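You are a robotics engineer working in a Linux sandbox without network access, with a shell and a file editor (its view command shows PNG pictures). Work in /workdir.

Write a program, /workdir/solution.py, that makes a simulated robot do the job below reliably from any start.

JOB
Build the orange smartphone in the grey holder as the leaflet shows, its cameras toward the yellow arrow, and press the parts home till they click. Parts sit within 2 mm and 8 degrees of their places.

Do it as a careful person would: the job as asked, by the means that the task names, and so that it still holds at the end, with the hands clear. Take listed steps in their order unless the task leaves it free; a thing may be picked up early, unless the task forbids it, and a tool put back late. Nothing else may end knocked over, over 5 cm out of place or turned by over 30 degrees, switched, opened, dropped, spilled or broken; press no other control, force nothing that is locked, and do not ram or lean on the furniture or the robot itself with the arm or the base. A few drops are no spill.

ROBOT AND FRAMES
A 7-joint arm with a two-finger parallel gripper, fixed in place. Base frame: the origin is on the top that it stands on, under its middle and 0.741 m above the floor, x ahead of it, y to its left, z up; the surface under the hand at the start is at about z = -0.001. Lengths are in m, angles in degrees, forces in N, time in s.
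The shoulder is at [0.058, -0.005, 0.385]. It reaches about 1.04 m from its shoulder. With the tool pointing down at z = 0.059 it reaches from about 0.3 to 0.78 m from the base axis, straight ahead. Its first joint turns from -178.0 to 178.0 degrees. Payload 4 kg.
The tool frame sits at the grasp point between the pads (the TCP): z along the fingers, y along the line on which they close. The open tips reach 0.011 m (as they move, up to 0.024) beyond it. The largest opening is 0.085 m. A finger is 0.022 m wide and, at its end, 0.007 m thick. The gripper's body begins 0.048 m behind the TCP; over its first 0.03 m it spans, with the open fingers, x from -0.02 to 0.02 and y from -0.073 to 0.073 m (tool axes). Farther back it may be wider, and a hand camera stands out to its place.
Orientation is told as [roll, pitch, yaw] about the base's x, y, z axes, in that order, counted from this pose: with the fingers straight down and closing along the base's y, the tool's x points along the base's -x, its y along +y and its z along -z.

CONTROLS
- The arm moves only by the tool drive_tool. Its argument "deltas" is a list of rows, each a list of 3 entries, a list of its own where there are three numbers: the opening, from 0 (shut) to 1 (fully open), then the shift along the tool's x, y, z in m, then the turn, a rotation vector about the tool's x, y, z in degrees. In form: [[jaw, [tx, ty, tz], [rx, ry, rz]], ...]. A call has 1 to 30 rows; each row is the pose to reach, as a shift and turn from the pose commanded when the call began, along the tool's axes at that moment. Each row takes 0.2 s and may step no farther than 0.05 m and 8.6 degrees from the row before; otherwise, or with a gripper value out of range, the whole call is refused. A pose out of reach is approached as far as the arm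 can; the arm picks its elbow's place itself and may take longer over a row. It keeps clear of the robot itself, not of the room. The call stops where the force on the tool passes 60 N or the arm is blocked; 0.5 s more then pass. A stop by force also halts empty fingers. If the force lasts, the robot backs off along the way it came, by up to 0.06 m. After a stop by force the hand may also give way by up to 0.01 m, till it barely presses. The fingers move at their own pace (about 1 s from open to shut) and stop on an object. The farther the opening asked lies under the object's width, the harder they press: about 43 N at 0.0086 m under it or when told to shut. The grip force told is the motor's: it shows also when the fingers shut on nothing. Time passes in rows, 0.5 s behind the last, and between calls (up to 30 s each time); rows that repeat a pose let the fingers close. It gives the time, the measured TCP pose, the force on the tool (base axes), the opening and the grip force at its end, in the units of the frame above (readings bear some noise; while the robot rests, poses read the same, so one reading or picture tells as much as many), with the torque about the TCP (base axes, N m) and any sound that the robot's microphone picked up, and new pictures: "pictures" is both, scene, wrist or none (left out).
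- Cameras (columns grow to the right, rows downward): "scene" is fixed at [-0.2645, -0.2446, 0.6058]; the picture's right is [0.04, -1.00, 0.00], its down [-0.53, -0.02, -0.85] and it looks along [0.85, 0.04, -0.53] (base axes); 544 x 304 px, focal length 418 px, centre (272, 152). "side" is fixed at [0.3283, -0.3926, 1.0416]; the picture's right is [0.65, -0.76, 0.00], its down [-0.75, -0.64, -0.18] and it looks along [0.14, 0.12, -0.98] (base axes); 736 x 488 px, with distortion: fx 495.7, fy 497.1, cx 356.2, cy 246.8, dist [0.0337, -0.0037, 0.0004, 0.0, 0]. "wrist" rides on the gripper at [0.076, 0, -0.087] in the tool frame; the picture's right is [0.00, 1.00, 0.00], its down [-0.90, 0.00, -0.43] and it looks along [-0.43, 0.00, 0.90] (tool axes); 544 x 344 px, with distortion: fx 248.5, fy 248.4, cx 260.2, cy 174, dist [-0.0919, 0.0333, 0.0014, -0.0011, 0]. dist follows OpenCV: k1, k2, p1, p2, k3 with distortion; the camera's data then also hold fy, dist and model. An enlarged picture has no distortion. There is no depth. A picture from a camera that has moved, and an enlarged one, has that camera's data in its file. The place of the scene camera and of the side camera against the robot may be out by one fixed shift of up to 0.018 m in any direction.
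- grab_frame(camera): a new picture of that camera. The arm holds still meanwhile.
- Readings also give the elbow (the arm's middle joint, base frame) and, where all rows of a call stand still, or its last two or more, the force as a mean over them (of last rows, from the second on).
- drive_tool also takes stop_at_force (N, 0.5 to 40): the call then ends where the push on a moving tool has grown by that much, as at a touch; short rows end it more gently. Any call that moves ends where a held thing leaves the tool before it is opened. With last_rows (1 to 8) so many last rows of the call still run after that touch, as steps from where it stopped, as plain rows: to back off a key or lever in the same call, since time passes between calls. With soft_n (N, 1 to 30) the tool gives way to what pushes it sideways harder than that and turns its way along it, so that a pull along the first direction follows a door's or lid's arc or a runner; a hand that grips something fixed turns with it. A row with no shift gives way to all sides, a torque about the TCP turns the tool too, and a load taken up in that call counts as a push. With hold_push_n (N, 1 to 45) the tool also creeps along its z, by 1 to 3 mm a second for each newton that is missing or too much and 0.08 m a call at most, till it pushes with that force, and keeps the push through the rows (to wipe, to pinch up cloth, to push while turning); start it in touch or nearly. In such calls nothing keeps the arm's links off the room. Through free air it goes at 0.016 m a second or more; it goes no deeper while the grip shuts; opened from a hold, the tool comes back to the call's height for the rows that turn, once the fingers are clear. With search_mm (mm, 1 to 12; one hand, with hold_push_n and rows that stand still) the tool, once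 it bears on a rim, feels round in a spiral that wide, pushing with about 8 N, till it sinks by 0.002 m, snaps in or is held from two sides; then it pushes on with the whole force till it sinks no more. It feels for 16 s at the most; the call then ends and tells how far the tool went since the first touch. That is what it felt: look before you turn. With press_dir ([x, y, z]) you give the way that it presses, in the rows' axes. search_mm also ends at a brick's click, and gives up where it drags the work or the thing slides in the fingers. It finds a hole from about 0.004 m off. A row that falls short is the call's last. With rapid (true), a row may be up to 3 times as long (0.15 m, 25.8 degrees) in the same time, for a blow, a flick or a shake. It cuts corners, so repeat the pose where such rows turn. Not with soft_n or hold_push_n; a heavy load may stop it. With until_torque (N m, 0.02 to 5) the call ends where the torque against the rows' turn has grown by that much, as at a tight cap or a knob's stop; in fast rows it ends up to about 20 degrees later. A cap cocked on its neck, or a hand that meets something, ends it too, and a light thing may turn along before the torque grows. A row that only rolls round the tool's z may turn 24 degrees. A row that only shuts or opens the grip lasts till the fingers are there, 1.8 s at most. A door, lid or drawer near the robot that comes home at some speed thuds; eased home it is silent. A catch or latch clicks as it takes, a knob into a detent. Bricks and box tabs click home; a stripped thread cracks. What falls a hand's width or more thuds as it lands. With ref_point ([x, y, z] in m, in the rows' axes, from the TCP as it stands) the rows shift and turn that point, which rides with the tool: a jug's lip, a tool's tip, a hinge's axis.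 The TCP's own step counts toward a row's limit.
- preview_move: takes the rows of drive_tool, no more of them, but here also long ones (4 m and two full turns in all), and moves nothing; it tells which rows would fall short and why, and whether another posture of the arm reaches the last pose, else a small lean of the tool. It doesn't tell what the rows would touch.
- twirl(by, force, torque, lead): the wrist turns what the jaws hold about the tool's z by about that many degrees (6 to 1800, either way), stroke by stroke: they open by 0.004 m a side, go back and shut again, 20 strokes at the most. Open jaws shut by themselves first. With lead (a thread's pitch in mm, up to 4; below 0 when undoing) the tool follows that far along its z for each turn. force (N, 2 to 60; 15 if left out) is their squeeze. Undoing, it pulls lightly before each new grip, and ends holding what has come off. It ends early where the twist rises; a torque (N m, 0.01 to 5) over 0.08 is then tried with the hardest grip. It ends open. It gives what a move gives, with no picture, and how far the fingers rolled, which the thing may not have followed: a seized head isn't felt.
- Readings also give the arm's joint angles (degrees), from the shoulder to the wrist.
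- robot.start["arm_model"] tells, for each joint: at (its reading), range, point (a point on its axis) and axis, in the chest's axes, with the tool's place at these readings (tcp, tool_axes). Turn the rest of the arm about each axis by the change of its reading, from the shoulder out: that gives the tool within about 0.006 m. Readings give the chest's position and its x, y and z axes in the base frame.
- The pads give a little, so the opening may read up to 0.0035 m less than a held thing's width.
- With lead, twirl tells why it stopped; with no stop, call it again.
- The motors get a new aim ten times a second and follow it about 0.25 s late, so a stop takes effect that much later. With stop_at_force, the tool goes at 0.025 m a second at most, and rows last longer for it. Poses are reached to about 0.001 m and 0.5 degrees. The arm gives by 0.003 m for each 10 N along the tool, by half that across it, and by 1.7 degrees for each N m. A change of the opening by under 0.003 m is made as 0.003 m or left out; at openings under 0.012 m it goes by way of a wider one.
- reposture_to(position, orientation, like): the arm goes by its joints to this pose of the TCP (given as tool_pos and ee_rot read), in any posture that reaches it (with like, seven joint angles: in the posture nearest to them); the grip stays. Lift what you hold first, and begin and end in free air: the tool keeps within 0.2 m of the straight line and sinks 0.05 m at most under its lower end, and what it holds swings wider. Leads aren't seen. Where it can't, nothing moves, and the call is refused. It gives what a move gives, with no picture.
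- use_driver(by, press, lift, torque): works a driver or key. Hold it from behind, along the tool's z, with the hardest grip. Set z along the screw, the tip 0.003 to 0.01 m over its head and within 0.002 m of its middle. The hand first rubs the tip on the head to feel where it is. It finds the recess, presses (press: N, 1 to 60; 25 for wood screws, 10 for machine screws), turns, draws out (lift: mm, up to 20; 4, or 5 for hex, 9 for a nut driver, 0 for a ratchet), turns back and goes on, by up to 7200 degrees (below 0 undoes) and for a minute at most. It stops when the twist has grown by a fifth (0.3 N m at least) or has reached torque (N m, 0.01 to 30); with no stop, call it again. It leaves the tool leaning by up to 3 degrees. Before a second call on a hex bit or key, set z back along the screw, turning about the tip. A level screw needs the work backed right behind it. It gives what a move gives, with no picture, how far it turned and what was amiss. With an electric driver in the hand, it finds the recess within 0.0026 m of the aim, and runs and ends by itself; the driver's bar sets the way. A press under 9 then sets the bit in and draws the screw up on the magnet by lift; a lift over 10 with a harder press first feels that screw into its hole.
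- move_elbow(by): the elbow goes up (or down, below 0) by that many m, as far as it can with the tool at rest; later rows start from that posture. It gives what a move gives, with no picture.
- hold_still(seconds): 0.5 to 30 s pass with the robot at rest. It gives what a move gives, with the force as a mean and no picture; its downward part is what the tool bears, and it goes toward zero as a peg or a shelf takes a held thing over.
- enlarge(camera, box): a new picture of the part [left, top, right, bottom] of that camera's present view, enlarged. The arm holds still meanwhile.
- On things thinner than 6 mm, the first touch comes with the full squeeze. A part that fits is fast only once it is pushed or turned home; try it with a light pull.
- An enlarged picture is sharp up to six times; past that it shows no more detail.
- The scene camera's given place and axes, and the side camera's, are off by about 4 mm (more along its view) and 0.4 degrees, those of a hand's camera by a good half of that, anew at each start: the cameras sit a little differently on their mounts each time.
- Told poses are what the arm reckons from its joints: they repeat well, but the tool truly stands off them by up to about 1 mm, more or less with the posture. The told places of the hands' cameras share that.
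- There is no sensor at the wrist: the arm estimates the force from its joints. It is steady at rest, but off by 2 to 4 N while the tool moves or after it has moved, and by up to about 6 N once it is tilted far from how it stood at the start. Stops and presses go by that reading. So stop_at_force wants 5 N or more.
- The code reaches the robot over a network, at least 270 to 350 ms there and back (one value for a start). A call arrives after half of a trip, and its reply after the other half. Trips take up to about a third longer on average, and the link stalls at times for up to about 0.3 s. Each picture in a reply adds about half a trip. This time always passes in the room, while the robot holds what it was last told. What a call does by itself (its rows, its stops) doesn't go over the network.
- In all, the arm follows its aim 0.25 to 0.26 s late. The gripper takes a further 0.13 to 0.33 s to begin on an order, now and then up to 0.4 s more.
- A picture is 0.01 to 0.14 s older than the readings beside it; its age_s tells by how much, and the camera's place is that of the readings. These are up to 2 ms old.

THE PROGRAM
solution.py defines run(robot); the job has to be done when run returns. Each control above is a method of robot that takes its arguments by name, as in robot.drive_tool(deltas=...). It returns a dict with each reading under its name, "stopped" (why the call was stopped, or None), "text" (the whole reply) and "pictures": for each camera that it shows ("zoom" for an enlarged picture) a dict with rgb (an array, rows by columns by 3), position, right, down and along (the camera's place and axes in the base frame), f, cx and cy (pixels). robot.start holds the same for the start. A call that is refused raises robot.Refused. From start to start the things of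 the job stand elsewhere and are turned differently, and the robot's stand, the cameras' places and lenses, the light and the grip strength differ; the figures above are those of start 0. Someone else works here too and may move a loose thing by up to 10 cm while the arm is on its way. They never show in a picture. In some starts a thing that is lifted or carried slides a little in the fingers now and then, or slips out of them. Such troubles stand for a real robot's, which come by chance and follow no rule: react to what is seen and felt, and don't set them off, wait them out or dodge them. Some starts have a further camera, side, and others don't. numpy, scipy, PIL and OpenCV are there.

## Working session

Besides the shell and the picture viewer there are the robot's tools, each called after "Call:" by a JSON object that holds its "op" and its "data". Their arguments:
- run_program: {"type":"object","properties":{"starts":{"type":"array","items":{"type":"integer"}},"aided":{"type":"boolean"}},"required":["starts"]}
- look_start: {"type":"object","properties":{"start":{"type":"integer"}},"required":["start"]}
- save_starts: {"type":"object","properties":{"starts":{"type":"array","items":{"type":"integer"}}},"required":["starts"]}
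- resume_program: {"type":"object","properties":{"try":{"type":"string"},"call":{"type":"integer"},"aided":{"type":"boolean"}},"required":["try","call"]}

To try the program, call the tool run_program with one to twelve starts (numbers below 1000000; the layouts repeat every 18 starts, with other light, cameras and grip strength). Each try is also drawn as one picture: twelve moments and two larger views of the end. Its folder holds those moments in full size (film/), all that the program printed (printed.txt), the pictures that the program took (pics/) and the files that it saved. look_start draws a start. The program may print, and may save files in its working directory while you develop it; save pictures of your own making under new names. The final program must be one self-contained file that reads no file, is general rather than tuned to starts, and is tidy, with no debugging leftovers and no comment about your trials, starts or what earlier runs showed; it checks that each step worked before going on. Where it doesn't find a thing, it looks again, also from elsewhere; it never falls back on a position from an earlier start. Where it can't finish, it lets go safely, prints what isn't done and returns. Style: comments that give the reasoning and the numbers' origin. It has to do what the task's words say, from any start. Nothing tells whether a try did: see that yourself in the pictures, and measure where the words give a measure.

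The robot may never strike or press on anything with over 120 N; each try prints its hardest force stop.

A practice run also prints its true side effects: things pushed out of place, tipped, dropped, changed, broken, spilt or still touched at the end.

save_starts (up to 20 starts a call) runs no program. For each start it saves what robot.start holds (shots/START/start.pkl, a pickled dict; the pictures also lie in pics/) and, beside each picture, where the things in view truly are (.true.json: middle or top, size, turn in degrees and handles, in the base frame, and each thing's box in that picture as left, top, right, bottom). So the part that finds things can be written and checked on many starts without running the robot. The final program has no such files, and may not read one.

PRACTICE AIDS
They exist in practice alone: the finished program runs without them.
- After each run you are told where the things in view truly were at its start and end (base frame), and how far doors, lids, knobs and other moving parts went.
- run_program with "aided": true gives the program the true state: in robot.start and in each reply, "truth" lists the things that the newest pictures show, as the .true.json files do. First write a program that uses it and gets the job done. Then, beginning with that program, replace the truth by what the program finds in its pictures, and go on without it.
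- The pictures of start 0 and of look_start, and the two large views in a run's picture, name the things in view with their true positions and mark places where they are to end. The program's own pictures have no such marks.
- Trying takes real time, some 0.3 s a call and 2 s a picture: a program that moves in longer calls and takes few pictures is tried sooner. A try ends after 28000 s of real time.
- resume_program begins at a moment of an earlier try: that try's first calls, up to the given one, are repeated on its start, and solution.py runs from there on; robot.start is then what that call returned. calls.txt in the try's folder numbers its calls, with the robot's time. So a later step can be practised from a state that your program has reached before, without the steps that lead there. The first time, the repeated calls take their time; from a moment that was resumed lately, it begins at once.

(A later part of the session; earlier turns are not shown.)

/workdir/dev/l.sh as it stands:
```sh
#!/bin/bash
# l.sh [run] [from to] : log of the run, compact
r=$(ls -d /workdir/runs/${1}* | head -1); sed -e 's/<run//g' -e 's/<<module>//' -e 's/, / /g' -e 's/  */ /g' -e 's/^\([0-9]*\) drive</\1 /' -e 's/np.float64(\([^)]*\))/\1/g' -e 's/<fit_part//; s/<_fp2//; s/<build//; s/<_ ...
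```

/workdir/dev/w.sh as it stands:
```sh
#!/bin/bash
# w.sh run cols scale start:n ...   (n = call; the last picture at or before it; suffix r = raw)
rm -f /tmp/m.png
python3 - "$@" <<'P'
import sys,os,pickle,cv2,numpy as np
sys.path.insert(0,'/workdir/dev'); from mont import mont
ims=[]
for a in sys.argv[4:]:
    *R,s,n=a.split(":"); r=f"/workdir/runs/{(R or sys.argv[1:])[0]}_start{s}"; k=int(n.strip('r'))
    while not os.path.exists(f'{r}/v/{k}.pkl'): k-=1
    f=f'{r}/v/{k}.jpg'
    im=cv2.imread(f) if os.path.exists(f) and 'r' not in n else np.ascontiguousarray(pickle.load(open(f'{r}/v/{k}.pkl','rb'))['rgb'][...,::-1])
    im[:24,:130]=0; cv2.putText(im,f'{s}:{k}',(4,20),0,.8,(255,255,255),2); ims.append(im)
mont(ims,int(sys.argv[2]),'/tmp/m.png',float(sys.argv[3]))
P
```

```bash
cd /workdir && grep -n 'look<' runs/061_start47/log.txt | grep -E 'audit|place' | awk '{print $1,$2}' | tail -22; dev/w.sh 061 3 1 47:452r 47:571r 47:606r 47:659r 47:702r 47:738r; cat dev/wrap.py | head -150
```

```text
1032:643 look<_look2<place<fit_part<_fp2<attempt
1037:645 look<_look2<place<fit_part<_fp2<attempt
1060:661 look<_look2<look_down_on<audit<fit_part<_fp2
1086:676 look<_look2<place<fit_part<_fp2<attempt
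1093:680 look<_look2<place<fit_part<_fp2<attempt
1098:682 look<_look2<place<fit_part<_fp2<attempt
1104:685 look<_look2<place<fit_part<_fp2<attempt
1109:687 look<_look2<place<fit_part<_fp2<attempt
1132:703 look<_look2<look_down_on<audit<fit_part<_fp2
1186:736 look<_look2<place<fit_part<_fp2<attempt
1190:738 look<_look2<place<fit_part<_fp2<attempt
1195:741 look<_look2<place<fit_part<_fp2<attempt
1204:747 look<_look2<place<fit_part<_fp2<attempt
1209:750 look<_look2<place<fit_part<_fp2<attempt
1215:754 look<_look2<place<fit_part<_fp2<attempt
1220:757 look<_look2<place<fit_part<_fp2<attempt
1260:782 look<_look2<place<fit_part<_fp2<attempt
1267:786 look<_look2<place<fit_part<_fp2<attempt
1309:812 look<_look2<place<fit_part<_fp2<attempt
1315:814 look<_look2<place<fit_part<_fp2<attempt
1323:819 look<_look2<place<fit_part<_fp2<attempt
1331:823 look<_look2<place<fit_part<_fp2<attempt

# ---- DEV WRAPPER
import pickle, sys, time, traceback, os
np.set_printoptions(precision=2, suppress=True, linewidth=200)
_log = open('log.txt', 'w', buffering=1); _N = [0]; TRUTH = {}
def show(T): return str(np.r_[T[:3, 3], yaw_of(T), tilt_of(T)].round(2).tolist())
def dbg(*a): print('   #', *a, file=_log)
class _Robot:
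    def __init__(s, r):
        s._r = r; s.start = r.start; s.Refused = r.Refused
        for t in r.start.get('truth') or []: TRUTH[t['name']] = t
    def __getattr__(s, n):
        def call(**k):
            _N[0] += 1
            if _N[0] > CFG.get('calls', 9e9) or time.time() - _T0 > CFG.get('real', 9e9): raise SystemExit('limit')
            who = '<'.join(f.name for f in traceback.extract_stack()[::-1][1:7] if f.name not in ('command', '_drive2', '_pick2'))
            try: r = getattr(s._r, n)(**k)
            except s.Refused as e: print(_N[0], n, who, 'REFUSED', e, file=_log); raise
            for t in r.get('truth') or []: TRUTH[t['name']] = t
            o = {a: b for a, b in k.items() if a not in ('deltas', 'camera', 'position', 'orientation', 'like')}
            if 'tool_pos' in r:
                extra = {a: b for a, b in r.items() if a not in s.start and a not in ('truth', 'pictures') and 'mean' not in a and 'joints allow' not in a and 'stopped' not in a}
                odd = [l for l in r['text'].split('\n') if l.split(':')[0] not in r and not l.startswith('stopped')]
                if odd: extra['TEXT'] = odd
                print(_N[0], who, len(k.get('deltas', [])), o or '', 't', r['time'], (np.array(r['tool_pos']) * 1000).round(1).tolist(), r['ee_rot'], 'F', r['contact_force'], 'o', round(r['opening'] * 1000, 1), r['gripper_force'],
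                      np.round(r['joint angles']).astype(int).tolist() if 'travel' in who else '', (r['stopped'] or '')[11:50], extra or '', file=_log)
            else: print(_N[0], who, o, file=_log)
            return r
        return call
os.makedirs('v', exist_ok=True)
_look = Arm.look
def _look2(s, *a, **k):
    v = _look(s, *a, **k); v.n = _N[0]; v.tool = s.T
    d = dict(v.__dict__); d['rgb'] = np.clip(v.rgb + .5, 0, 255).astype(np.uint8); pickle.dump(d, open(f'v/{v.n}.pkl', 'wb'))
    return v
Arm.look = _look2
def draw(v, model, T):
    if not hasattr(v, 'im'): v.im = np.ascontiguousarray(np.clip(v.rgb[..., ::-1], 0, 255).astype(np.uint8))
    P = carry(T, edges_of(model, T, v.T[:3, 3])[0])
    for p in v.pixels(P)[v.shows(P)]: cv2.circle(v.im, tuple(int(round(x * 16)) for x in p), 10, (0, 255, 255), -1, cv2.LINE_AA, 4)
    cv2.putText(v.im, str(getattr(v, 'n', 0)), (4, 18), 0, .6, (255, 0, 255), 2); cv2.imwrite(f'v/{getattr(v, "n", 0)}.jpg', v.im)
_fit = fit
def fit(model, views, T, *a, **k):
    R, share = _fit(model, views, T, *a, **k)
    who = traceback.extract_stack()[-2].name
    if who != 'spot':
        dbg('fit', who, model.name, [getattr(v, 'n', 0) for v in views], show(R), 'd', (inv(T) @ R)[:3, 3], turn_of(inv(T) @ R), 'share %.2f' % share)
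        for v in views: draw(v, model, R)
    return R, share
_spot = spot
def spot(view, model, *a, **k):
    t = time.process_time(); S = _spot(view, model, *a, **k)
    if S and S[0].score > .25 and not any(f.name in ("survey", "find_holder", "search", "readings", "audit") for f in traceback.extract_stack()): dbg('spot', model.name, getattr(view, 'n', 0), [(round(float(s.score), 2), show(s.T)) for s in S[:2]], '%.1fs' % (time.process_time() - t)); draw(view, model, S[0].T)
    return S
def _wrap(cls, name, after):
    f = getattr(cls, name)
    def g(s, *a, **k):
        r = f(s, *a, **k); after(s, r, *a); return r
    setattr(cls, name, g)
_wrap(Job, 'plan', lambda s, h, step: dbg('RES plan', step.part.name, ([step.part] + step.part.overturned).index(s.bench.shape(step.part)), show(s.at[step.part]), h and ('w', h.grip.width, 'yaw', round(yaw_of(h.grip.T)), 'shift', round(float(h.grip.shift), 1), 'lean', h.grip.lean, 'foot 0', 'turn', 0 if h.direct else f'tip{h.release:.0f}', 'doubts', int(s.bench.doubts(s.at[step.part] @ h.grip.T)))))
_wrap(Job, 'inspect', lambda s, m, step: dbg('RES inspect', _N[0], step.part.name, show(inv(s.seat(step)) @ s.at[step.part])))
_loc = Job.locate
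def _loc2(s, base, view):
    T = s.at[base]; _loc(s, base, view); d = inv(T) @ s.at[base]; draw(view, base, s.at[base])
    dbg('fit locate', base.name, [view.n], show(s.at[base]), 'd', show(d))
    if norm(d[:2, 3]) > .7 and base is not HOLDER: dbg('RES shift %.1f' % norm(d[:2, 3]))
Job.locate = _loc2
_wrap(Job, 'nudge', lambda s, m, step: dbg('RES nudge', _N[0]))
_wrap(Job, 'feel', lambda s, z, T, d: dbg('RES feel', _N[0], 'z %.2f off %.2f' % (z, z - T[2, 3])))
_wrap(Job, 'check_hold', lambda s, r, v: dbg('RES hold', v.n, (s.hold.grip.T @ s.hold.T)[:3, 3], turn_of(s.hold.grip.T @ s.hold.T), 'o %.1f' % s.arm.opening))
_wrap(Job, 'check_hold', lambda s, r, v: abs((s.hold.T - s.hold.taken)[:3, 3]).max() > .3 and dbg('RES slide', v.n, (s.hold.T - s.hold.taken)[:3, 3].round(1)))
_wrap(Bench, 'search', lambda s, r, p: dbg('RES search', _N[0], show(s.at[p]), 'cpu %.0f' % time.process_time()))
_wrap(Bench, 'examine', lambda s, r, p: dbg('RES examine', r.n, ([p] + p.overturned).index(s.shape(p)), show(s.at[p])))
_wrap(Bench, 'readings', lambda s, r, p, v, *a: (dbg('readings', v.n, [(round(float(x.score), 2), ([p] + p.overturned).index(x.shape), show(x.T)) for x in r[:2]]), r and draw(v, r[0].shape, r[0].T)))
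_wrap(Job, 'drag_out', lambda s, r, p: dbg('RES drag'))
_wrap(Job, 'swing', lambda s, r, p: dbg('RES swing'))
_wrap(Bench, 'survey', lambda s, r, *a: dbg('RES survey', _N[0], 'missing', [x.name for x in a[0] if x not in s.at], 'cpu %.0f' % time.process_time()))
MODELS = {m.name: m for m in [HOLDER] + [x.part for x in STEPS]}
_fp = Job.fit_part; _ALL = list(STEPS)
def _fp2(s, step):
    os.makedirs('state', exist_ok=True)
    pickle.dump(dict(at={m.name: T for m, T in s.at.items()}, built=[_ALL.index(x) for x in s.built], clicked=[_ALL.index(x) for x in s.clicked], steps=[_ALL.index(x) for x in STEPS], table=s.bench.table, mount=s.arm.mount, jaw=s.arm.jaw, stands={m.name: b for m, b in s.bench.stands.items()}, last={m.name: b for m, b in s.bench.last.items()}, n=_N[0], mats=np.packbits(s.bench.mats > 0), fallen=[m.name for m in s.bench.fallen],
                     start=_START[0], over=[({k: x for k, x in v.__dict__.items() if k not in ('rgb', 'im')}, a) for v, a in s.bench.overviews]), open(f'state/{_N[0]}.pkl', 'wb'))
    dbg('RES ======', step.part.name, 'call', _N[0], 'real %.0f' % (time.time() - _T0))
    if os.path.exists('/workdir/STOP') or step.part.name == CFG.get('stop'): raise SystemExit('stop')
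    _TRIES[step] = _TRIES.get(step, 0) + 1
    if _TRIES[step] > CFG.get('tries', 99):
        if step.part is FRAME or not CFG.get('skip'): raise SystemExit('tries')
        print('SKIP'); STEPS[:] = [x for x in STEPS if x is not step and x.base is not step.part]; return
    return _fp(s, step)
_TRIES = {}
Job.fit_part = _fp2
_START = [None]; _T0 = time.time()
import json
CFG = json.load(open('/workdir/dev/cfg.json'))
_prep = Job.prepare
def _prep2(s):
    if not _STATE: return _prep(s)
    d = _STATE[0]; s.arm.read(_STATE[1]); s.arm.mount, s.arm.jaw, s.bench.table = d['mount'], d['jaw'], d['table']; s.bench.stands, s.bench.last = ({MODELS[k]: b for k, b in d[f].items()} for f in ('stands', 'last'))
    s.at.update({MODELS[k]: T for k, T in d['at'].items()}); s.built, s.clicked, STEPS[:] = ([_ALL[k] for k in d[f]] for f in ('built', 'clicked', 'steps'))
    s.bench.mats = np.unpackbits(d['mats'])[:s.bench.mats.size].reshape(s.bench.mats.shape) - .5; s.bench.fallen = {MODELS[k] for k in d['fallen']}
    for vd, a in d['over']:
        v = View.__new__(View); v.__dict__ = vd; s.bench.overviews.append((v, a))
Job.prepare = _prep2
_STATE = []
_run0 = run
def _run(robot):
    if 'wrist' not in robot.start.get('pictures', {}):
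        if 'cases' in CFG: CFG.update(min(CFG['cases'], key=lambda c: abs(c['time'] - robot.start['time'])))
        d = pickle.load(open(CFG['state'], 'rb')); _STATE[:] = d, robot.start; robot.start = d['start']; _N[0] = d['n']
    _START[0] = robot.start
    if CFG.get('only'): STEPS[:] = [x for x in STEPS if any(k in x.part.name for k in CFG['only'])]
    _run0(robot)
def run(robot):
    t = time.time()
    global print
    _print = print
    def print(*a, **k):
        if 'file' in k or str(a[0]).startswith('calls'): _print(*a, **k)
        if 'file' not in k: _print('>>>', *a, file=_log)
    try: _run(_Robot(robot))
    except BaseException: print(traceback.format_exc()[-100:]); dbg(traceback.format_exc())
    print('calls', _N[0], 'real %.0f cpu %.0f' % (time.time() - t, time.process_time()))
import builtins; print = builtins.print
# forced drops for testing the recovery: cfg "drop" = chance per first carry
_rng = np.random.default_rng(); _DROP = [None, set()]
_drive = Arm.drive; _pick = Job.pick
def _pick2(s, step):
    _DROP[0] = None
    if step not in _DROP[1] and _rng.random() < CFG.get('drop', 0):
        _DROP[1].add(step); _DROP[0] = int(_rng.choice([_rng.integers(2, 8), _rng.integers(8, 24), _rng.integers(8, 24), _rng.integers(24, 45)]))
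    _pick(s, step)
def _drive2(s, poses, rest=3, **o):
    if _DROP[0] is not None and s.holds() and s.opening > s.jaw + 5 and len(poses) > 1:
        if _DROP[0] < len(poses):
            k, _DROP[0] = _DROP[0], None; dbg('RES drop')
            steps = [inv(s.T) @ T for T in (poses + poses[-1:] * 3)[:k + 4]]
            s.command('drive_tool', True, deltas=[[(s.jaw if j <= k else min(s.opening + 8, OPEN)) / OPEN, (S[:3, 3] / 1000).tolist(), turn_of(S).tolist()] for j, S in enumerate(steps)])
            s.stopped = 'the held thing left the tool'; raise Trouble('forced')
        _DROP[0] -= len(poses)
    _drive(s, poses, rest, **o)
if CFG.get('drop'): Arm.drive = _drive2; Job.pick = _pick2
```

View /tmp/m.png

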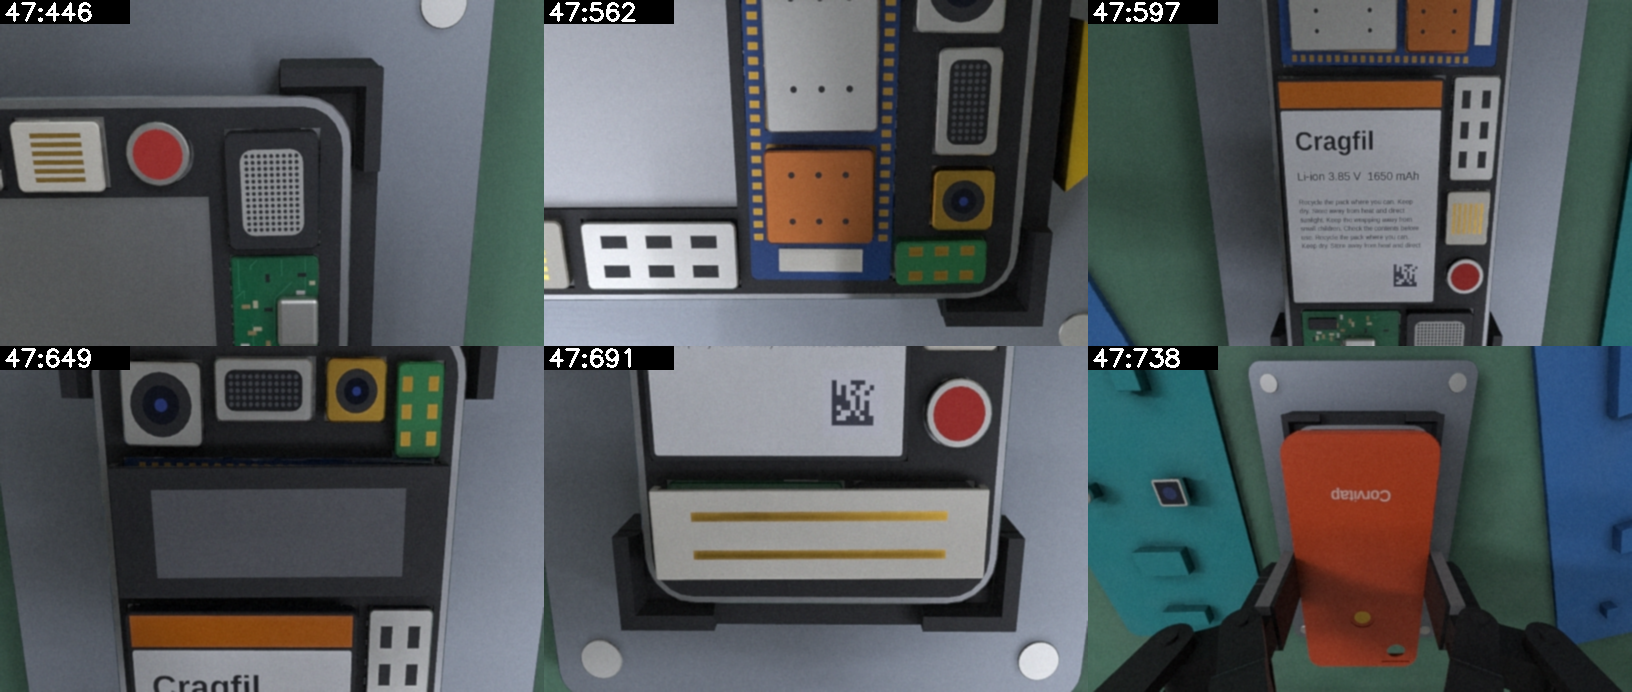

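```bash
cd /workdir && dev/l.sh 061_start47 723 775 | grep -v genexpr | cut -c1-150; dev/w.sh 061 2 1.5 47:703r 47:736r
```

```text
723 let_go<lay_aside 11 t 1468.5 [82.1 -636.0 78.1] [-0.1 45.0 36.0] F [1.4 -1.2 1.8] o 63.2 0.1 
 # RES ====== orange cover call 723 real 1455
 # RES plan orange cover 0 [14.86 -686.25 0.52 -53.74 0.07] (w 59 yaw 90 shift 0.0 lean 0 foot 0 turn 0 doubts 2)
724 follow<travel<travel<approach 17 t 1473.5 [14.8 -685.9 72.7] [0.2 -0.2 36.1] F [-0.1 1.2 1.3] o 85.0 0.1 [-90 73 14 42 -14 67 -44] 
725 look<examine<g<approach<pick {box: [81 50 425 267]}
 # readings 725 [(0.95 0 [14.77 -685.9 -0.23 -53.4 0.27]) (0.95 0 [14.77 -685.9 -0.23 -53.4 0.27])]
 # fit examine orange cover [725] [14.77 -685.9 -0.3 -53.4 0.15] d [ 0. -0. -0.07] [-0.15 -0.01 0. ] share 1.00
 # RES examine 725 0 [14.5 -686.08 0.36 -53.4 0.0]
 # RES plan orange cover 0 [14.5 -686.08 0.36 -53.4 0.0] (w 59 yaw 90 shift 0.0 lean 0 foot 0 turn 0 doubts 2)
726 follow<pick 7 t 1476.9 [14.7 -686.5 22.9] [0.1 0.3 36.6] F [0.6 -0.4 1.9] o 64.0 0.0 
727 touch<pick 22 {stop_at_force: 6.0} t 1480.0 [14.7 -686.5 17.7] [0.1 0.2 36.6] F [0.5 0.2 2.5] o 64.0 0.0 row 12 
 # fit pick orange cover [725] [14.71 -685.93 0.06 -53.4 0.32] d [-0. 0.11 -0.01] [-0.32 0.01 -0. ] share 1.00
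728 jog<settle<pick 8 t 1482.5 [14.8 -686.1 19.0] [-0.4 0.2 36.6] F [-0.6 0.4 0.9] o 64.0 0.1 
729 jog<settle<pick 8 t 1485.0 [14.7 -686.2 19.0] [0.2 -0.2 36.6] F [0.1 -0.2 2.1] o 64.0 0.0 
730 jog<settle<pick 8 t 1487.5 [14.5 -686.2 18.9] [0.2 -0.2 36.6] F [0.1 -0.8 3.2] o 64.0 0.0 
731 grip<pick 1 t 1489.1 [14.5 -686.2 18.9] [0.2 -0.2 36.6] F [0.1 -0.6 3.1] o 61.2 0.1 
732 grip<pick 1 t 1491.2 [14.6 -686.3 19.1] [0.2 -0.1 36.6] F [0.2 -0.8 3.3] o 59.3 46.0 
733 look<pick<attempt {box: [0 23 505 342]}
 # spot orange cover 733 [(0.8 [14.6 -685.95 0.26 -53.61 0.73])] 0.0s
 # RES hold 733 [-0.22 0.18 0.31] [-0.78 0.05 -0.22] o 59.3
734 pick<attempt 10 t 1494.7 [15.0 -686.0 72.6] [0.2 -0.1 36.6] F [0.6 -0.5 0.7] o 59.3 46.1 
735 follow<travel<travel<place 19 t 1499.4 [296.3 -397.7 78.5] [0.0 -1.0 0.7] F [-1.4 -0.8 2.5] o 59.3 46.7 [-47 49 20 105 -31 31 -92] 
736 look<place<attempt {box: [0 79 300 269]}
 # fit locate frame [736] [299.24 -473.97 24.06 -89.69 0.0] d [0.55 0.61 0.0 0.09 0.0]
 # RES shift 0.8
737 follow<move<place 5 t 1502.6 [298.0 -474.0 59.9] [-0.3 -0.9 0.2] F [-0.1 0.6 2.5] o 59.3 47.1 
738 look<place<attempt {box: [13 26 492 330]}
 # spot orange cover 738 [(0.71 [298.21 -473.81 41.06 -90.05 0.43])] 0.0s
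 # RES hold 738 [-0.29 -0.09 0.31] [-0.68 -0.07 -0.24] o 59.3
739 jog<place 9 t 1505.8 [299.4 -474.7 52.7] [-0.1 -0.6 0.6] F [1.0 0.9 0.4] o 59.3 46.0 
740 jog<settle<place 9 t 1508.5 [299.3 -474.5 53.0] [-0.1 -0.6 0.6] F [-0.2 0.0 2.5] o 58.9 46.0 
741 look<place<attempt {box: [1 20 508 340]}
 # spot orange cover 741 [(0.75 [299.37 -474.56 34.16 -89.12 0.09])] 0.0s
 # RES hold 741 [ 0.03 -0.13 0.31] [-0.56 0.18 0.28] o 58.9
 # RES slide 741 [ 0.3 -0.2 0. ]
742 jog<place 9 t 1511.8 [299.4 -474.4 52.7] [-0.2 -0.6 0.1] F [0.8 -0.7 1.0] o 58.9 45.9 
743 jog<settle<place 9 t 1514.5 [299.7 -473.6 52.9] [-0.2 -0.6 0.1] F [1.0 0.3 1.5] o 58.9 46.0 
744 jog<settle<place 9 t 1517.1 [299.1 -473.3 53.0] [-0.2 -0.6 0.1] F [0.6 -1.2 2.5] o 58.9 46.1 
745 jog<settle<place 9 t 1519.8 [299.6 -474.0 52.4] [-0.2 -0.6 0.1] F [0.6 -0.9 2.1] o 58.9 46.5 
746 jog<settle<place 9 t 1522.5 [299.0 -473.7 52.6] [-0.2 -0.6 0.1] F [1.1 -1.5 3.0] o 58.9 46.5 
747 look<place<attempt {box: [0 21 506 341]}
 # spot orange cover 747 [(0.77 [299.21 -473.74 33.76 -89.65 0.02])] 0.0s
 # RES hold 747 [-0.03 0.01 0.31] [-0.6 0.22 0.25] o 58.9
748 jog<place 9 t 1525.8 [299.2 -474.5 52.7] [-0.2 -0.6 0.1] F [1.3 -0.5 2.7] o 58.9 46.1 
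749 jog<settle<place 9 t 1528.5 [298.8 -473.6 52.7] [-0.2 -0.6 0.1] F [1.4 0.4 2.1] o 58.9 46.3 
750 look<place<attempt {box: [0 22 504 341]}
 # spot orange cover 750 [(0.76 [298.98 -473.72 33.86 -89.62 0.07])] 0.0s
 # RES hold 750 [ 0.06 -0.02 0.31] [-0.66 0.22 0.28] o 58.9
751 jog<place 9 t 1531.8 [298.8 -474.0 52.2] [-0.2 -0.6 0.1] F [0.7 -0.1 2.4] o 58.9 46.0 
752 jog<settle<place 6 t 1533.9 [299.0 -474.3 53.1] [-0.2 -0.6 0.1] F [0.7 1.1 0.4] o 58.9 46.3 
753 jog<settle<place 9 t 1536.5 [299.1 -474.2 52.7] [-0.2 -0.6 0.1] F [-0.4 -0.3 3.4] o 58.9 46.4 
754 look<place<attempt {box: [0 21 506 341]}
 # spot orange cover 754 [(0.74 [299.3 -474.29 33.86 -89.62 0.02])] 0.0s
 # RES hold 754 [ 0.03 -0. 0.31] [-0.61 0.22 0.29] o 58.9
755 jog<place 9 t 1539.8 [299.0 -473.1 52.9] [-0.2 -0.6 0.1] F [0.6 1.0 1.8] o 58.9 46.2 
756 jog<settle<place 9 t 1542.5 [298.8 -473.8 52.8] [-0.2 -0.6 0.1] F [0.3 1.2 2.0] o 58.9 46.2 
757 look<place<attempt {box: [0 22 504 341]}
 # spot orange cover 757 [(0.76 [298.97 -473.91 33.96 -89.59 0.06])] 0.0s
 # RES hold 757 [ 0.05 -0.02 0.31] [-0.66 0.2 0.31] o 58.9
758 touch<place 4 {stop_at_force: 6.0} t 1544.8 [298.7 -474.1 48.6] [-0.2 -0.6 0.1] F [0.1 -0.7 2.0] o 58.9 46.0 
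759 grip<let_go<place 1 t 1546.6 [298.7 -474.1 48.8] [-0.2 -0.6 0.1] F [0.0 -0.9 2.2] o 62.8 0.0 
760 let_go<place 5 t 1548.5 [299.0 -474.3 65.7] [-0.2 -0.6 0.1] F [0.2 -0.6 0.9] o 62.8 0.0 
761 follow<travel<travel<look_down_on 7 t 1550.8 [345.0 -473.5 128.2] [0.0 0.3 0.0] F [-0.5 -0.2 1.4] o 0.0 37.4 [-45 52 26 84 -26 50 -102] 
762 look<look_down_on<inspect<g<seat_part {box: [103 0 404 190]}
 # spot orange cover 762 [(0.9 [298.83 -474.09 27.86 -89.88 0.08])] 0.0s
 # RES inspect 762 orange cover [0.12 -0.41 1.39 -0.2 0.0]
763 follow<travel<travel<feel 7 t 1553.7 [299.0 -474.0 71.7] [0.3 -0.1 0.7] F [0.2 -0.6 1.2] o 0.0 38.2 [-50 56 22 89 -29 41 -93] 
764 follow<move<travel<travel 4 t 1555.4 [299.1 -474.0 64.7] [-0.1 0.2 0.2] F [-0.6 0.0 2.5] o 0.0 38.0 [-50 56 23 89 -29 40 -94] 
765 touch<feel<g<put_finger_on 15 {stop_at_force: 6.0} t 1558.3 [299.5 -474.2 59.3] [-0.1 0.2 0.2] F [0.2 -1.7 2.9] o 0.0 36.7 row 10 
 # RES feel 765 z 35.76 off 0.10
766 press<seat_part 2 t 1559.6 [299.5 -474.4 59.0] [-0.1 0.2 0.2] F [-0.6 -0.4 7.8] o 0.0 36.8 
767 press<seat_part 2 t 1560.8 [299.6 -474.6 58.8] [-0.1 0.2 0.3] F [-1.8 1.6 13.6] o 0.0 37.0 
768 press<seat_part 2 t 1562.2 [299.2 -474.0 57.6] [-0.2 0.0 0.3] F [-0.9 2.7 17.3] o 0.0 36.7 {heard: snap}
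769 press<seat_part 2 t 1563.5 [299.2 -474.0 57.6] [-0.1 0.0 0.2] F [-2.9 5.1 22.2] o 0.0 37.2 
770 press<seat_part 6 t 1565.6 [299.4 -474.3 66.7] [-0.2 0.1 0.2] F [0.8 -0.4 1.0] o 0.0 37.7 
 # RES ====== fingerprint sensor call 770 real 1533
 # RES plan fingerprint sensor 0 [272.66 -626.93 5.95 -89.66 0.0] (w 11.8 yaw 90 shift 0.0 lean 0 foot 0 turn 0 doubts 0)
771 follow<travel<travel<approach 11 t 1568.9 [272.0 -626.7 72.6] [-0.2 0.0 0.2] F [0.2 -0.4 1.4] o 41.7 0.1 [-62 69 26 53 -27 62 -95] 
772 look<examine<g<approach<pick {box: [208 150 302 210]}
 # readings 772 [(1.0 0 [272.37 -626.54 11.17 -89.66 1.31]) (0.73 0 [273.57 -626.92 7.88 -89.76 4.9])]
 # fit examine fingerprint sensor [772] [271.8 -626.55 12.15 -89.66 0.01] d [ 0. -0.57 0.97] [0.01 0.01 0. ] share 1.00
 # RES examine 772 0 [271.8 -626.55 12.15 -88.35 0.0]
 # RES plan fingerprint sensor 0 [271.8 -626.55 12.15 -88.35 0.0] (w 11.8 yaw 90 shift 0.0 lean 0 foot 0 turn 0 doubts 0)
773 follow<pick 7 t 1572.0 [271.8 -626.7 38.7] [0.3 -0.1 1.6] F [-0.4 -0.8 2.8] o 16.8 0.1 
774 touch<pick 22 {stop_at_force: 6.0} t 1576.4 [272.7 -626.6 28.1] [0.3 0.0 1.6] F [0.9 -0.8 2.4] o 16.8 0.1 row 17 
 # fit pick fingerprint sensor [772] [272.36 -626.58 11.07 -88.35 0.04] d [ 0.01 -0.01 0. ] [ 0.04 0. -0. ] share 1.00
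775 jog<settle<pick 6 t 1578.5 [272.4 -626.6 33.7] [0.3 -0.1 1.6] F [0.8 0.9 1.7] o 16.8 0.1 
```

View /tmp/m.png

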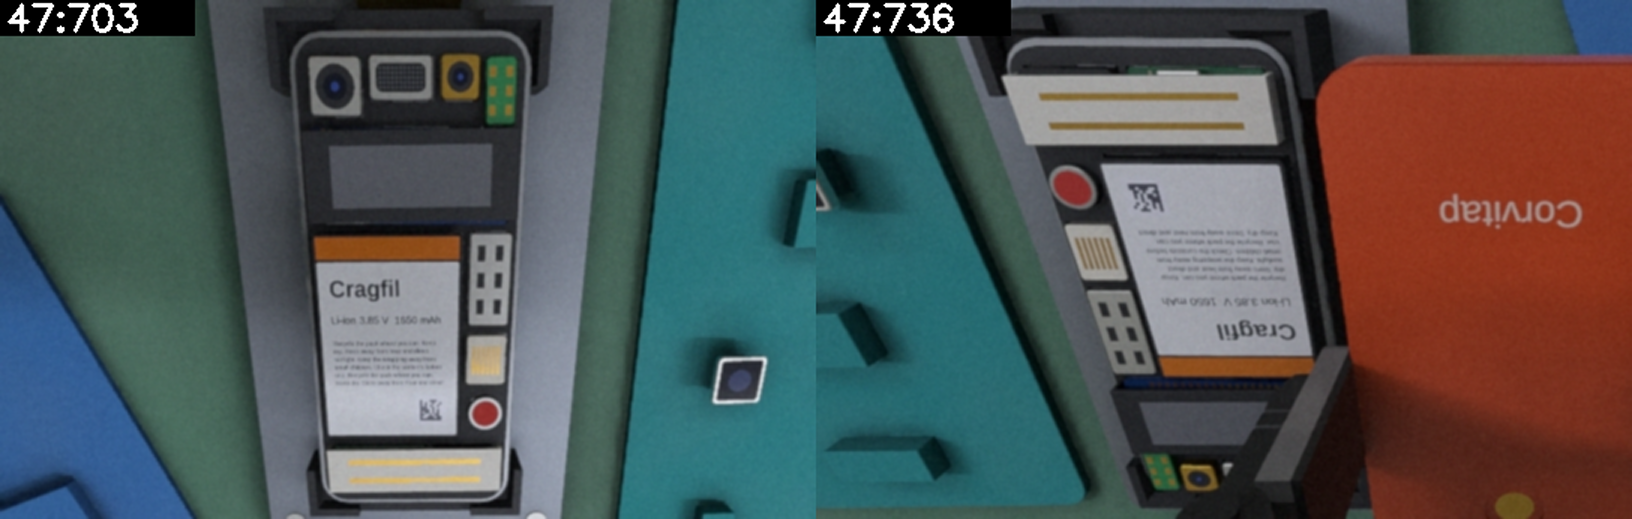

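```bash
cd /workdir && dev/l.sh 061_start50 680 783 | grep -v genexpr | grep -v 'look<search\|look<tiles\|readings [0-9]* \[\]' | cut -c1-165 | grep -v 'jog<settle<pick' | head -125
```

```text
680 press<seat_part 6 t 1373.6 [360.0 -35.6 65.5] [0.0 0.0 -43.1] F [1.2 0.9 -1.1] o 0.0 31.9 
 # RES ====== fingerprint sensor call 680 real 1320
 # RES plan fingerprint sensor 0 [255.06 -197.56 5.66 -133.29 0.0] (w 11.8 yaw 0 shift 0.0 lean 0 foot 0 turn 0 doubts 0)
681 follow<travel<travel<approach 17 t 1378.1 [254.8 -197.6 70.1] [-0.3 0.1 -133.4] F [3.6 1.6 0.9] o 41.7 0.0 [-45 43 1 138 49 -1 43] 
682 look<examine<g<approach<pick {box: [210 148 305 209]}
 # readings 682 [(1.0 0 [255.99 -196.3 7.68 -133.29 0.52]) (1.0 0 [255.97 -196.32 7.64 -133.29 0.53])]
 # fit examine fingerprint sensor [682] [256.06 -196.26 7.82 -133.29 0.01] d [-0.09 0.02 0.15] [-0.01 -0.01 -0. ] share 1.00
 # RES examine 682 0 [256.06 -196.26 7.82 -136.07 0.0]
 # RES plan fingerprint sensor 0 [256.06 -196.26 7.82 -136.07 0.0] (w 11.8 yaw 0 shift 0.0 lean 0 foot 0 turn 0 doubts 0)
683 follow<pick 7 t 1381.2 [255.9 -195.9 34.9] [0.1 0.0 -136.1] F [-0.6 -0.8 1.3] o 16.8 0.0 
684 touch<pick 22 {stop_at_force: 6.0} t 1384.5 [255.7 -196.2 26.5] [0.1 0.0 -136.1] F [-0.4 -0.9 3.5] o 16.8 0.1 row 12 
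 # fit pick fingerprint sensor [682] [256.66 -195.7 9.47 -136.07 0.04] d [ 0.01 0.03 -0. ] [0. 0.04 0. ] share 1.00
686 grip<pick 1 t 1388.6 [256.7 -196.1 32.0] [0.1 0.0 -136.1] F [0.1 1.0 0.3] o 13.5 0.1 
687 grip<pick 1 t 1390.2 [256.7 -196.0 31.9] [0.1 0.0 -136.1] F [0.2 0.7 0.7] o 12.0 28.9 
688 look<pick<attempt {box: [177 162 334 262]}
 # spot fingerprint sensor 688 [(0.62 [257.89 -196.29 9.47 -136.07 0.15]) (0.5 [256.79 -196.16 9.47 -136.07 0.51])] 0.0s
 # RES hold 688 [-0.66 0.99 0.27] [0.02 0.1 0.03] o 12.0
 # RES slide 688 [0.5 1.3 0. ]
689 pick<attempt 9 t 1393.6 [256.8 -196.2 70.8] [0.1 0.1 -136.1] F [0.2 -2.0 -1.1] o 12.0 29.2 
690 follow<travel<travel<place 12 t 1396.9 [377.3 -52.4 69.7] [0.1 -0.3 -133.6] F [1.5 0.0 2.4] o 12.0 28.4 [-13 43 -5 130 31 7 25] 
691 follow<move<travel<travel 4 t 1398.6 [377.3 -52.5 65.7] [0.1 -0.3 -133.1] F [2.1 0.1 2.6] o 12.0 28.7 [-13 44 -4 130 31 7 25] 
692 look<place<attempt {box: [184 156 334 251]}
 # spot fingerprint sensor 692 [(0.58 [377.7 -53.32 43.28 -133.07 0.2]) (0.47 [376.77 -53.42 43.28 -133.07 0.44])] 0.0s
 # RES hold 692 [0.2 0.8 0.27] [0.15 0.4 0.03] o 12.0
 # RES slide 692 [-0.9 -0.2 0. ]
 # fit locate orange cover [692] [359.5 -35.0 25.06 -133.46 0.0] d [-0.08 -0.32 0.0 -0.19 0.0]
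693 jog<place 9 t 1402.0 [377.8 -52.5 57.1] [0.1 -0.3 -133.1] F [1.6 -1.3 1.9] o 12.0 28.3 
694 jog<settle<place 9 t 1404.7 [378.5 -52.3 58.5] [0.1 -0.3 -133.1] F [0.5 -0.2 0.7] o 12.0 28.4 
695 jog<settle<place 9 t 1407.3 [377.7 -52.6 57.9] [0.1 -0.3 -133.1] F [0.3 -0.6 2.2] o 12.0 28.3 
696 jog<settle<place 9 t 1410.0 [377.6 -52.0 57.7] [0.1 -0.3 -133.1] F [-1.1 0.7 1.4] o 12.0 28.7 
697 look<place<attempt {box: [180 163 337 262]}
 # spot fingerprint sensor 697 [(0.58 [378.03 -52.88 35.28 -133.07 0.25]) (0.45 [377.08 -52.94 35.28 -133.07 0.4])] 0.0s
 # RES hold 697 [0.22 0.86 0.27] [-0.08 0.12 0.03] o 12.0
 # RES slide 697 [-0.9 -0.1 0. ]
 # fit locate orange cover [697] [359.96 -34.81 25.06 -133.92 0.0] d [-0.45 0.21 0.0 -0.46 0.0]
698 jog<place 9 t 1413.5 [378.1 -51.8 57.8] [0.1 -0.3 -133.1] F [0.8 0.0 0.9] o 12.0 28.7 
699 look<place<attempt {box: [180 163 338 262]}
 # spot fingerprint sensor 699 [(0.54 [377.58 -52.74 35.38 -133.07 0.44]) (0.32 [378.5 -52.63 35.38 -133.07 0.22])] 0.0s
 # RES hold 699 [0.92 0.21 0.27] [ 0.15 -0.26 0.03] o 12.0
 # RES slide 699 [-1.6 -0.8 -0. ]
 # fit locate orange cover [699] [359.94 -34.8 25.06 -133.86 0.0] d [-0.0 -0.03 0.0 0.06 0.0]
700 jog<place 9 t 1416.9 [379.6 -51.9 57.8] [0.1 -0.3 -133.1] F [-1.1 0.9 -1.0] o 12.0 28.2 
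701 jog<settle<place 9 t 1419.6 [379.4 -51.9 58.0] [0.1 -0.3 -133.1] F [1.4 0.0 1.3] o 12.0 28.8 
702 look<place<attempt {box: [179 164 335 263]}
 # spot fingerprint sensor 702 [(0.55 [378.86 -52.84 35.58 -133.06 0.41]) (0.31 [379.79 -52.77 35.58 -133.07 0.18])] 0.0s
 # RES hold 702 [0.94 0.21 0.27] [ 0.18 -0.13 0.04] o 12.0
 # RES slide 702 [-1.6 -0.8 -0. ]
 # fit locate orange cover [702] [359.87 -34.62 25.06 -133.82 0.0] d [-0.09 -0.17 0.0 0.04 0.0]
703 jog<place 9 t 1423.1 [378.8 -51.5 57.8] [0.1 -0.3 -133.1] F [-0.2 1.4 1.2] o 12.0 28.2 
704 jog<settle<place 9 t 1425.8 [378.8 -51.6 58.1] [0.1 -0.3 -133.1] F [-1.4 1.2 0.7] o 12.0 28.3 
705 jog<settle<place 9 t 1428.5 [379.3 -51.8 57.8] [0.1 -0.3 -133.1] F [-1.1 1.0 1.3] o 12.0 28.2 
706 look<place<attempt {box: [178 164 335 263]}
 # spot fingerprint sensor 706 [(0.47 [378.74 -52.75 35.38 -133.07 0.39]) (0.28 [379.66 -52.61 35.38 -133.07 0.19])] 0.0s
 # RES hold 706 [0.95 0.2 0.27] [ 0.12 -0.11 0.04] o 12.0
 # RES slide 706 [-1.6 -0.8 -0. ]
 # fit locate orange cover [706] [359.93 -34.75 25.06 -133.85 0.0] d [0.06 0.13 0.0 -0.03 0.0]
707 grip<let_go<place 1 t 1430.7 [379.3 -51.8 57.8] [0.1 -0.3 -133.1] F [-1.1 1.0 1.3] o 15.6 0.0 
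708 let_go<place 5 t 1432.6 [379.3 -51.5 69.4] [0.1 -0.3 -133.1] F [1.0 1.4 1.2] o 15.6 0.0 
709 follow<travel<travel<look_down_on 7 t 1434.8 [347.8 -85.5 70.4] [-0.2 0.3 -133.0] F [2.1 1.7 1.0] o 0.0 32.2 [-20 43 -3 134 35 3 29] 
710 look<look_down_on<inspect<g<seat_part {box: [179 70 336 170]}
711 look<examine<g<inspect {box: [187 76 328 166]}
>>> the fingerprint sensor is not where it was
712 follow<move<recover<attempt 4 t 1438.5 [347.9 -85.9 82.9] [-0.2 0.3 -133.0] F [1.9 1.2 -2.2] o 0.0 32.3 
 # RES ====== fingerprint sensor call 712 real 1391
713 follow<travel<oversee<tiles 15 t 1442.4 [378.4 -51.9 309.7] [0.0 0.0 -99.4] F [-2.3 -0.9 -0.1] o 0.0 31.9 [-46 13 -44 115 11 56 78] 
714 follow<reposture<travel<oversee 5 t 1444.3 [379.0 -51.7 360.0] [0.0 0.0 -99.5] F [0.3 0.1 -1.2] o 0.0 31.9 [-49 9 -45 109 7 65 82] 
715 reposture<travel<oversee<tiles<search 0 t 1445.9 [378.5 -53.3 359.9] [0.0 0.0 -99.4] F [0.2 0.0 -1.1] o 0.0 31.9 [-40 7 -34 109 5 65 85] 
716 follow<move<travel<oversee 5 t 1447.8 [378.8 -52.2 310.3] [0.0 0.0 -99.4] F [1.4 -1.6 0.9] o 0.0 31.6 [-38 12 -34 115 8 55 81] 
717 look<oversee<tiles<search {box: [0 0 544 344]}
 # fit shows_face sensors face [721] [296.69 -32.2 9.2 -99.4 0.31] d [-0. 0. 0.] [ 0. -0. -0.] share 0.00
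 # fit shows_face sensors face [721] [297.14 -30.43 14.53 -9.28 19.36] d [ 0.08 0.95 -0.55] [-0. -0. -0.] share 0.00
 # fit shows_face sensors face [721] [297.48 -30.44 17.62 -8.95 40.36] d [0.47 0.58 0.61] [-0. 0. -0.] share 0.00
 # fit shows_face sensors face [721] [297.08 -31.34 13.39 35.6 20.13] d [0.66 0.65 0.33] [-0. 0. -0.] share 0.00
 # fit shows_face sensors face [721] [296.84 -31.65 13.6 35.25 40.67] d [0.34 0.61 0.73] [-0. 0. -0.] share 0.00
 # fit shows_face sensors face [721] [296.91 -31.73 12.67 32.81 63.23] d [0.06 0.83 0.24] [-0. 0. -0.] share 0.00
 # fit shows_face sensors face [721] [297.13 -31.79 11.73 80.41 19.64] d [ 0.82 -0.27 0.37] [ 0. 0. -0.] share 0.00
 # fit shows_face sensors face [721] [296.34 -32.29 10.33 79.45 39.59] d [ 0.42 -0.3 0.71] [ 0. -0. -0.] share 0.00
 # fit shows_face sensors face [721] [295.18 -32.33 7.36 77.57 57.19] d [ 0.17 -0.11 0.66] [ 0. -0. -0.] share 0.00
 # fit shows_face sensors face [721] [297.79 -31.69 10.79 125.79 19.38] d [ 0.58 -0.81 -0.08] [ 0. 0. -0.] share 0.00
 # fit shows_face sensors face [721] [299.05 -30.9 11.82 170.98 20.97] d [ 0.14 -0.95 -0.45] [ 0. 0. -0.] share 0.00
 # fit shows_face sensors face [721] [299.33 -31.0 10.95 170.29 36.02] d [ 0.13 -0.95 -0.25] [ 0. -0. -0.] share 0.00
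 # fit shows_face sensors face [721] [299.18 -31.33 9.38 168.54 46.06] d [ 0.08 -0.89 -0.35] [ 0. -0. -0.] share 0.00
 # fit shows_face sensors face [721] [300.48 -30.34 13.61 -144.79 22.91] d [-0.33 -0.06 -1. ] [-0. -0. -0.] share 0.00
 # fit shows_face sensors face [724] [447.34 -60.61 9.67 -99.37 2.59] d [ 0.11 -0.09 0.02] [-0. 0. -0.] share 0.00
 # fit shows_face sensors face [724] [450.21 -63.6 -3.35 -99.3 5.3] d [0.32 0.32 0.71] [-0. 0. -0.] share 0.00
 # fit shows_face sensors face [724] [451.72 -58.61 3.78 -100.47 8.75] d [-0.35 0.84 0.18] [-0. -0. -0.] share 0.00
 # fit shows_face sensors face [724] [451.27 -57.48 1.01 -100.16 35.3] d [0.06 0.02 0.22] [-0. 0. 0.] share 0.00
 # fit shows_face sensors face [724] [451.17 -56.37 3.03 -99.69 53.21] d [0.02 0.09 0.33] [ 0. -0. -0.] share 0.00
 # fit shows_face sensors face [724] [451.02 -59.29 4.51 -51.34 18.87] d [0.09 0.48 0.7 ] [-0. -0. -0.] share 0.00
 # fit shows_face sensors face [724] [450.83 -59.36 5.9 -46.76 31.25] d [0.04 0.44 0.47] [-0. 0. 0.] share 0.00
 # fit shows_face sensors face [724] [450.94 -59.26 4.93 -9.36 23.78] d [0.29 0.29 0.72] [-0. 0. -0.] share 0.00
 # fit shows_face sensors face [724] [459.43 -56.19 1.26 -11.46 41.97] d [0.14 0.2 0.3 ] [0. 0. 0.] share 0.07
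 # fit shows_face sensors face [724] [451.41 -59.83 2.94 78.77 19.78] d [-0.01 -0.63 0.86] [ 0. -0. -0.] share 0.00
 # fit shows_face sensors face [724] [450.55 -58.78 7.71 77.28 33.71] d [-0.03 -0.52 0.76] [ 0. -0. -0.] share 0.00
 # fit shows_face sensors face [724] [450.17 -58.21 9.55 76.28 45.49] d [-0.09 -0.5 0.56] [ 0. -0. -0.] share 0.00
 # fit shows_face sensors face [724] [451.24 -59.92 2.42 125.77 18.36] d [-0.02 -0. -0.03] [0. 0. 0.] share 0.00
 # fit shows_face sensors face [724] [453.17 -60.55 2.59 130.13 36.66] d [-0.27 -0.79 -0.7 ] [-0. -0. -0.] share 0.00
 # fit shows_face sensors face [724] [453.23 -59.99 3.19 135.85 49.9] d [ 0.53 -1.11 0.64] [ 0. -0. -0.] share 0.00
 # fit shows_face sensors face [724] [449.5 -62.24 1.64 170.87 19.77] d [-0.07 0.06 -0.04] [-0. 0. 0.] share 0.00
 # fit shows_face sensors face [724] [450.93 -62.64 -2.24 172.49 40.58] d [ 0.34 -0.47 0.38] [ 0. -0. -0.] share 0.00
 # fit shows_face sensors face [724] [455.76 -61.56 -2.74 164.64 51.01] d [-0.32 -0.29 -1.1 ] [-0. 0. -0.] share 0.00
 # fit shows_face sensors face [724] [451.93 -59.44 0.12 -147.44 22.08] d [ 0.23 -0.05 0.35] [ 0. 0. -0.] share 0.00
 # fit shows_face sensors face [724] [454.35 -59.43 -1.2 -151.29 38.29] d [-0.25 0.93 -0.28] [ 0. -0. 0.] share 0.00
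 # fit shows_face sensors face [724] [455.61 -57.43 -1.61 -145.92 61.04] d [-0.35 1.25 0.27] [-0. -0. -0.] share 0.00
 # fit shows_face sensors face [728] [271.81 -13.74 10.27 -99.53 6.23] d [-0.09 0.15 -0.16] [-0. -0. -0.] share 0.00
 # fit shows_face sensors face [728] [275.8 -9.2 19.21 -102.07 31.31] d [ 0.4 0.91 -0.18] [-0. -0. -0.] share 0.00
 # fit shows_face sensors face [728] [276.37 -8.98 21.78 -101.81 33.78] d [ 0.35 0.9 -0.11] [-0. -0. -0.] share 0.00
 # fit shows_face sensors face [728] [274.55 -9.96 20.62 -97.97 56.01] d [ 0.24 0.95 -0.21] [-0. -0. -0.] share 0.00
 # fit shows_face sensors face [728] [270.46 -11.41 14.98 -53.44 14.79] d [-0.48 -0.61 0.62] [-0. -0. -0.] share 0.00
 # fit shows_face sensors face [728] [272.65 -10.72 16.25 -50.19 46.89] d [ 0.2 0.99 -0.13] [-0. -0. -0.] share 0.00
 # fit shows_face sensors face [728] [271.72 -11.3 13.14 -52.09 54.6] d [ 0.26 0.87 -0.01] [-0. -0. -0.] share 0.00
 # fit shows_face sensors face [728] [271.21 -11.63 14.17 -8.75 19.96] d [ 0.43 -0.05 0.14] [ 0. 0. -0.] share 0.00
 # fit shows_face sensors face [728] [270.68 -12.69 10.05 -12.32 44.01] d [ 0.34 0.88 -0.28] [0. 0. 0.] share 0.00
 # fit shows_face sensors face [728] [270.99 -12.16 11.88 -18.3 56.42] d [ 0.31 0.95 -0.1 ] [-0. -0. -0.] share 0.00
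 # fit shows_face sensors face [728] [271.49 -12.41 14.28 35.18 19.09] d [ 0.17 -0.62 -0.2 ] [0. 0. 0.] share 0.00
 # fit shows_face sensors face [728] [270.0 -12.8 12.78 31.49 40.52] d [ 0.38 -0.4 0.68] [ 0. 0. -0.] share 0.00
 # fit shows_face sensors face [728] [271.93 -12.38 14.95 37.31 62.01] d [ 0.1 -1. -0.13] [ 0. -0. -0.] share 0.00
 # fit shows_face sensors face [728] [273.17 -13.97 13.12 82.98 32.56] d [ 0.6 -0.76 -0.35] [-0. 0. 0.] share 0.00
 # fit shows_face sensors face [728] [274.97 -13.67 19.07 85.79 42.46] d [ 0.5 -0.88 -0.15] [ 0. -0. -0.] share 0.00
 # fit shows_face sensors face [728] [275.98 -13.29 22.99 85.61 45.18] d [ 0.45 -0.88 -0.07] [ 0. -0. -0.] share 0.00
 # fit shows_face sensors face [728] [276.23 -13.48 17.65 127.6 27.99] d [ 0.52 -0.87 -0.25] [ 0. 0. -0.] share 0.00
 # fit shows_face sensors face [728] [274.64 -14.04 15.76 118.28 40.53] d [ 0.08 -0.95 -0.18] [ 0. -0. -0.] share 0.00
 # fit shows_face sensors face [728] [270.73 -10.21 15.27 130.91 55.01] d [-0.18 0.43 0.12] [-0. -0. -0.] share 0.00
 # fit shows_face sensors face [728] [270.91 -11.71 14.97 170.87 15.14] d [ 0.23 -0.05 0.92] [ 0. -0. -0.] share 0.00
 # fit shows_face sensors face [728] [270.95 -11.55 16.02 169.2 36.41] d [0.08 0.14 0.54] [ 0. -0. -0.] share 0.00
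```

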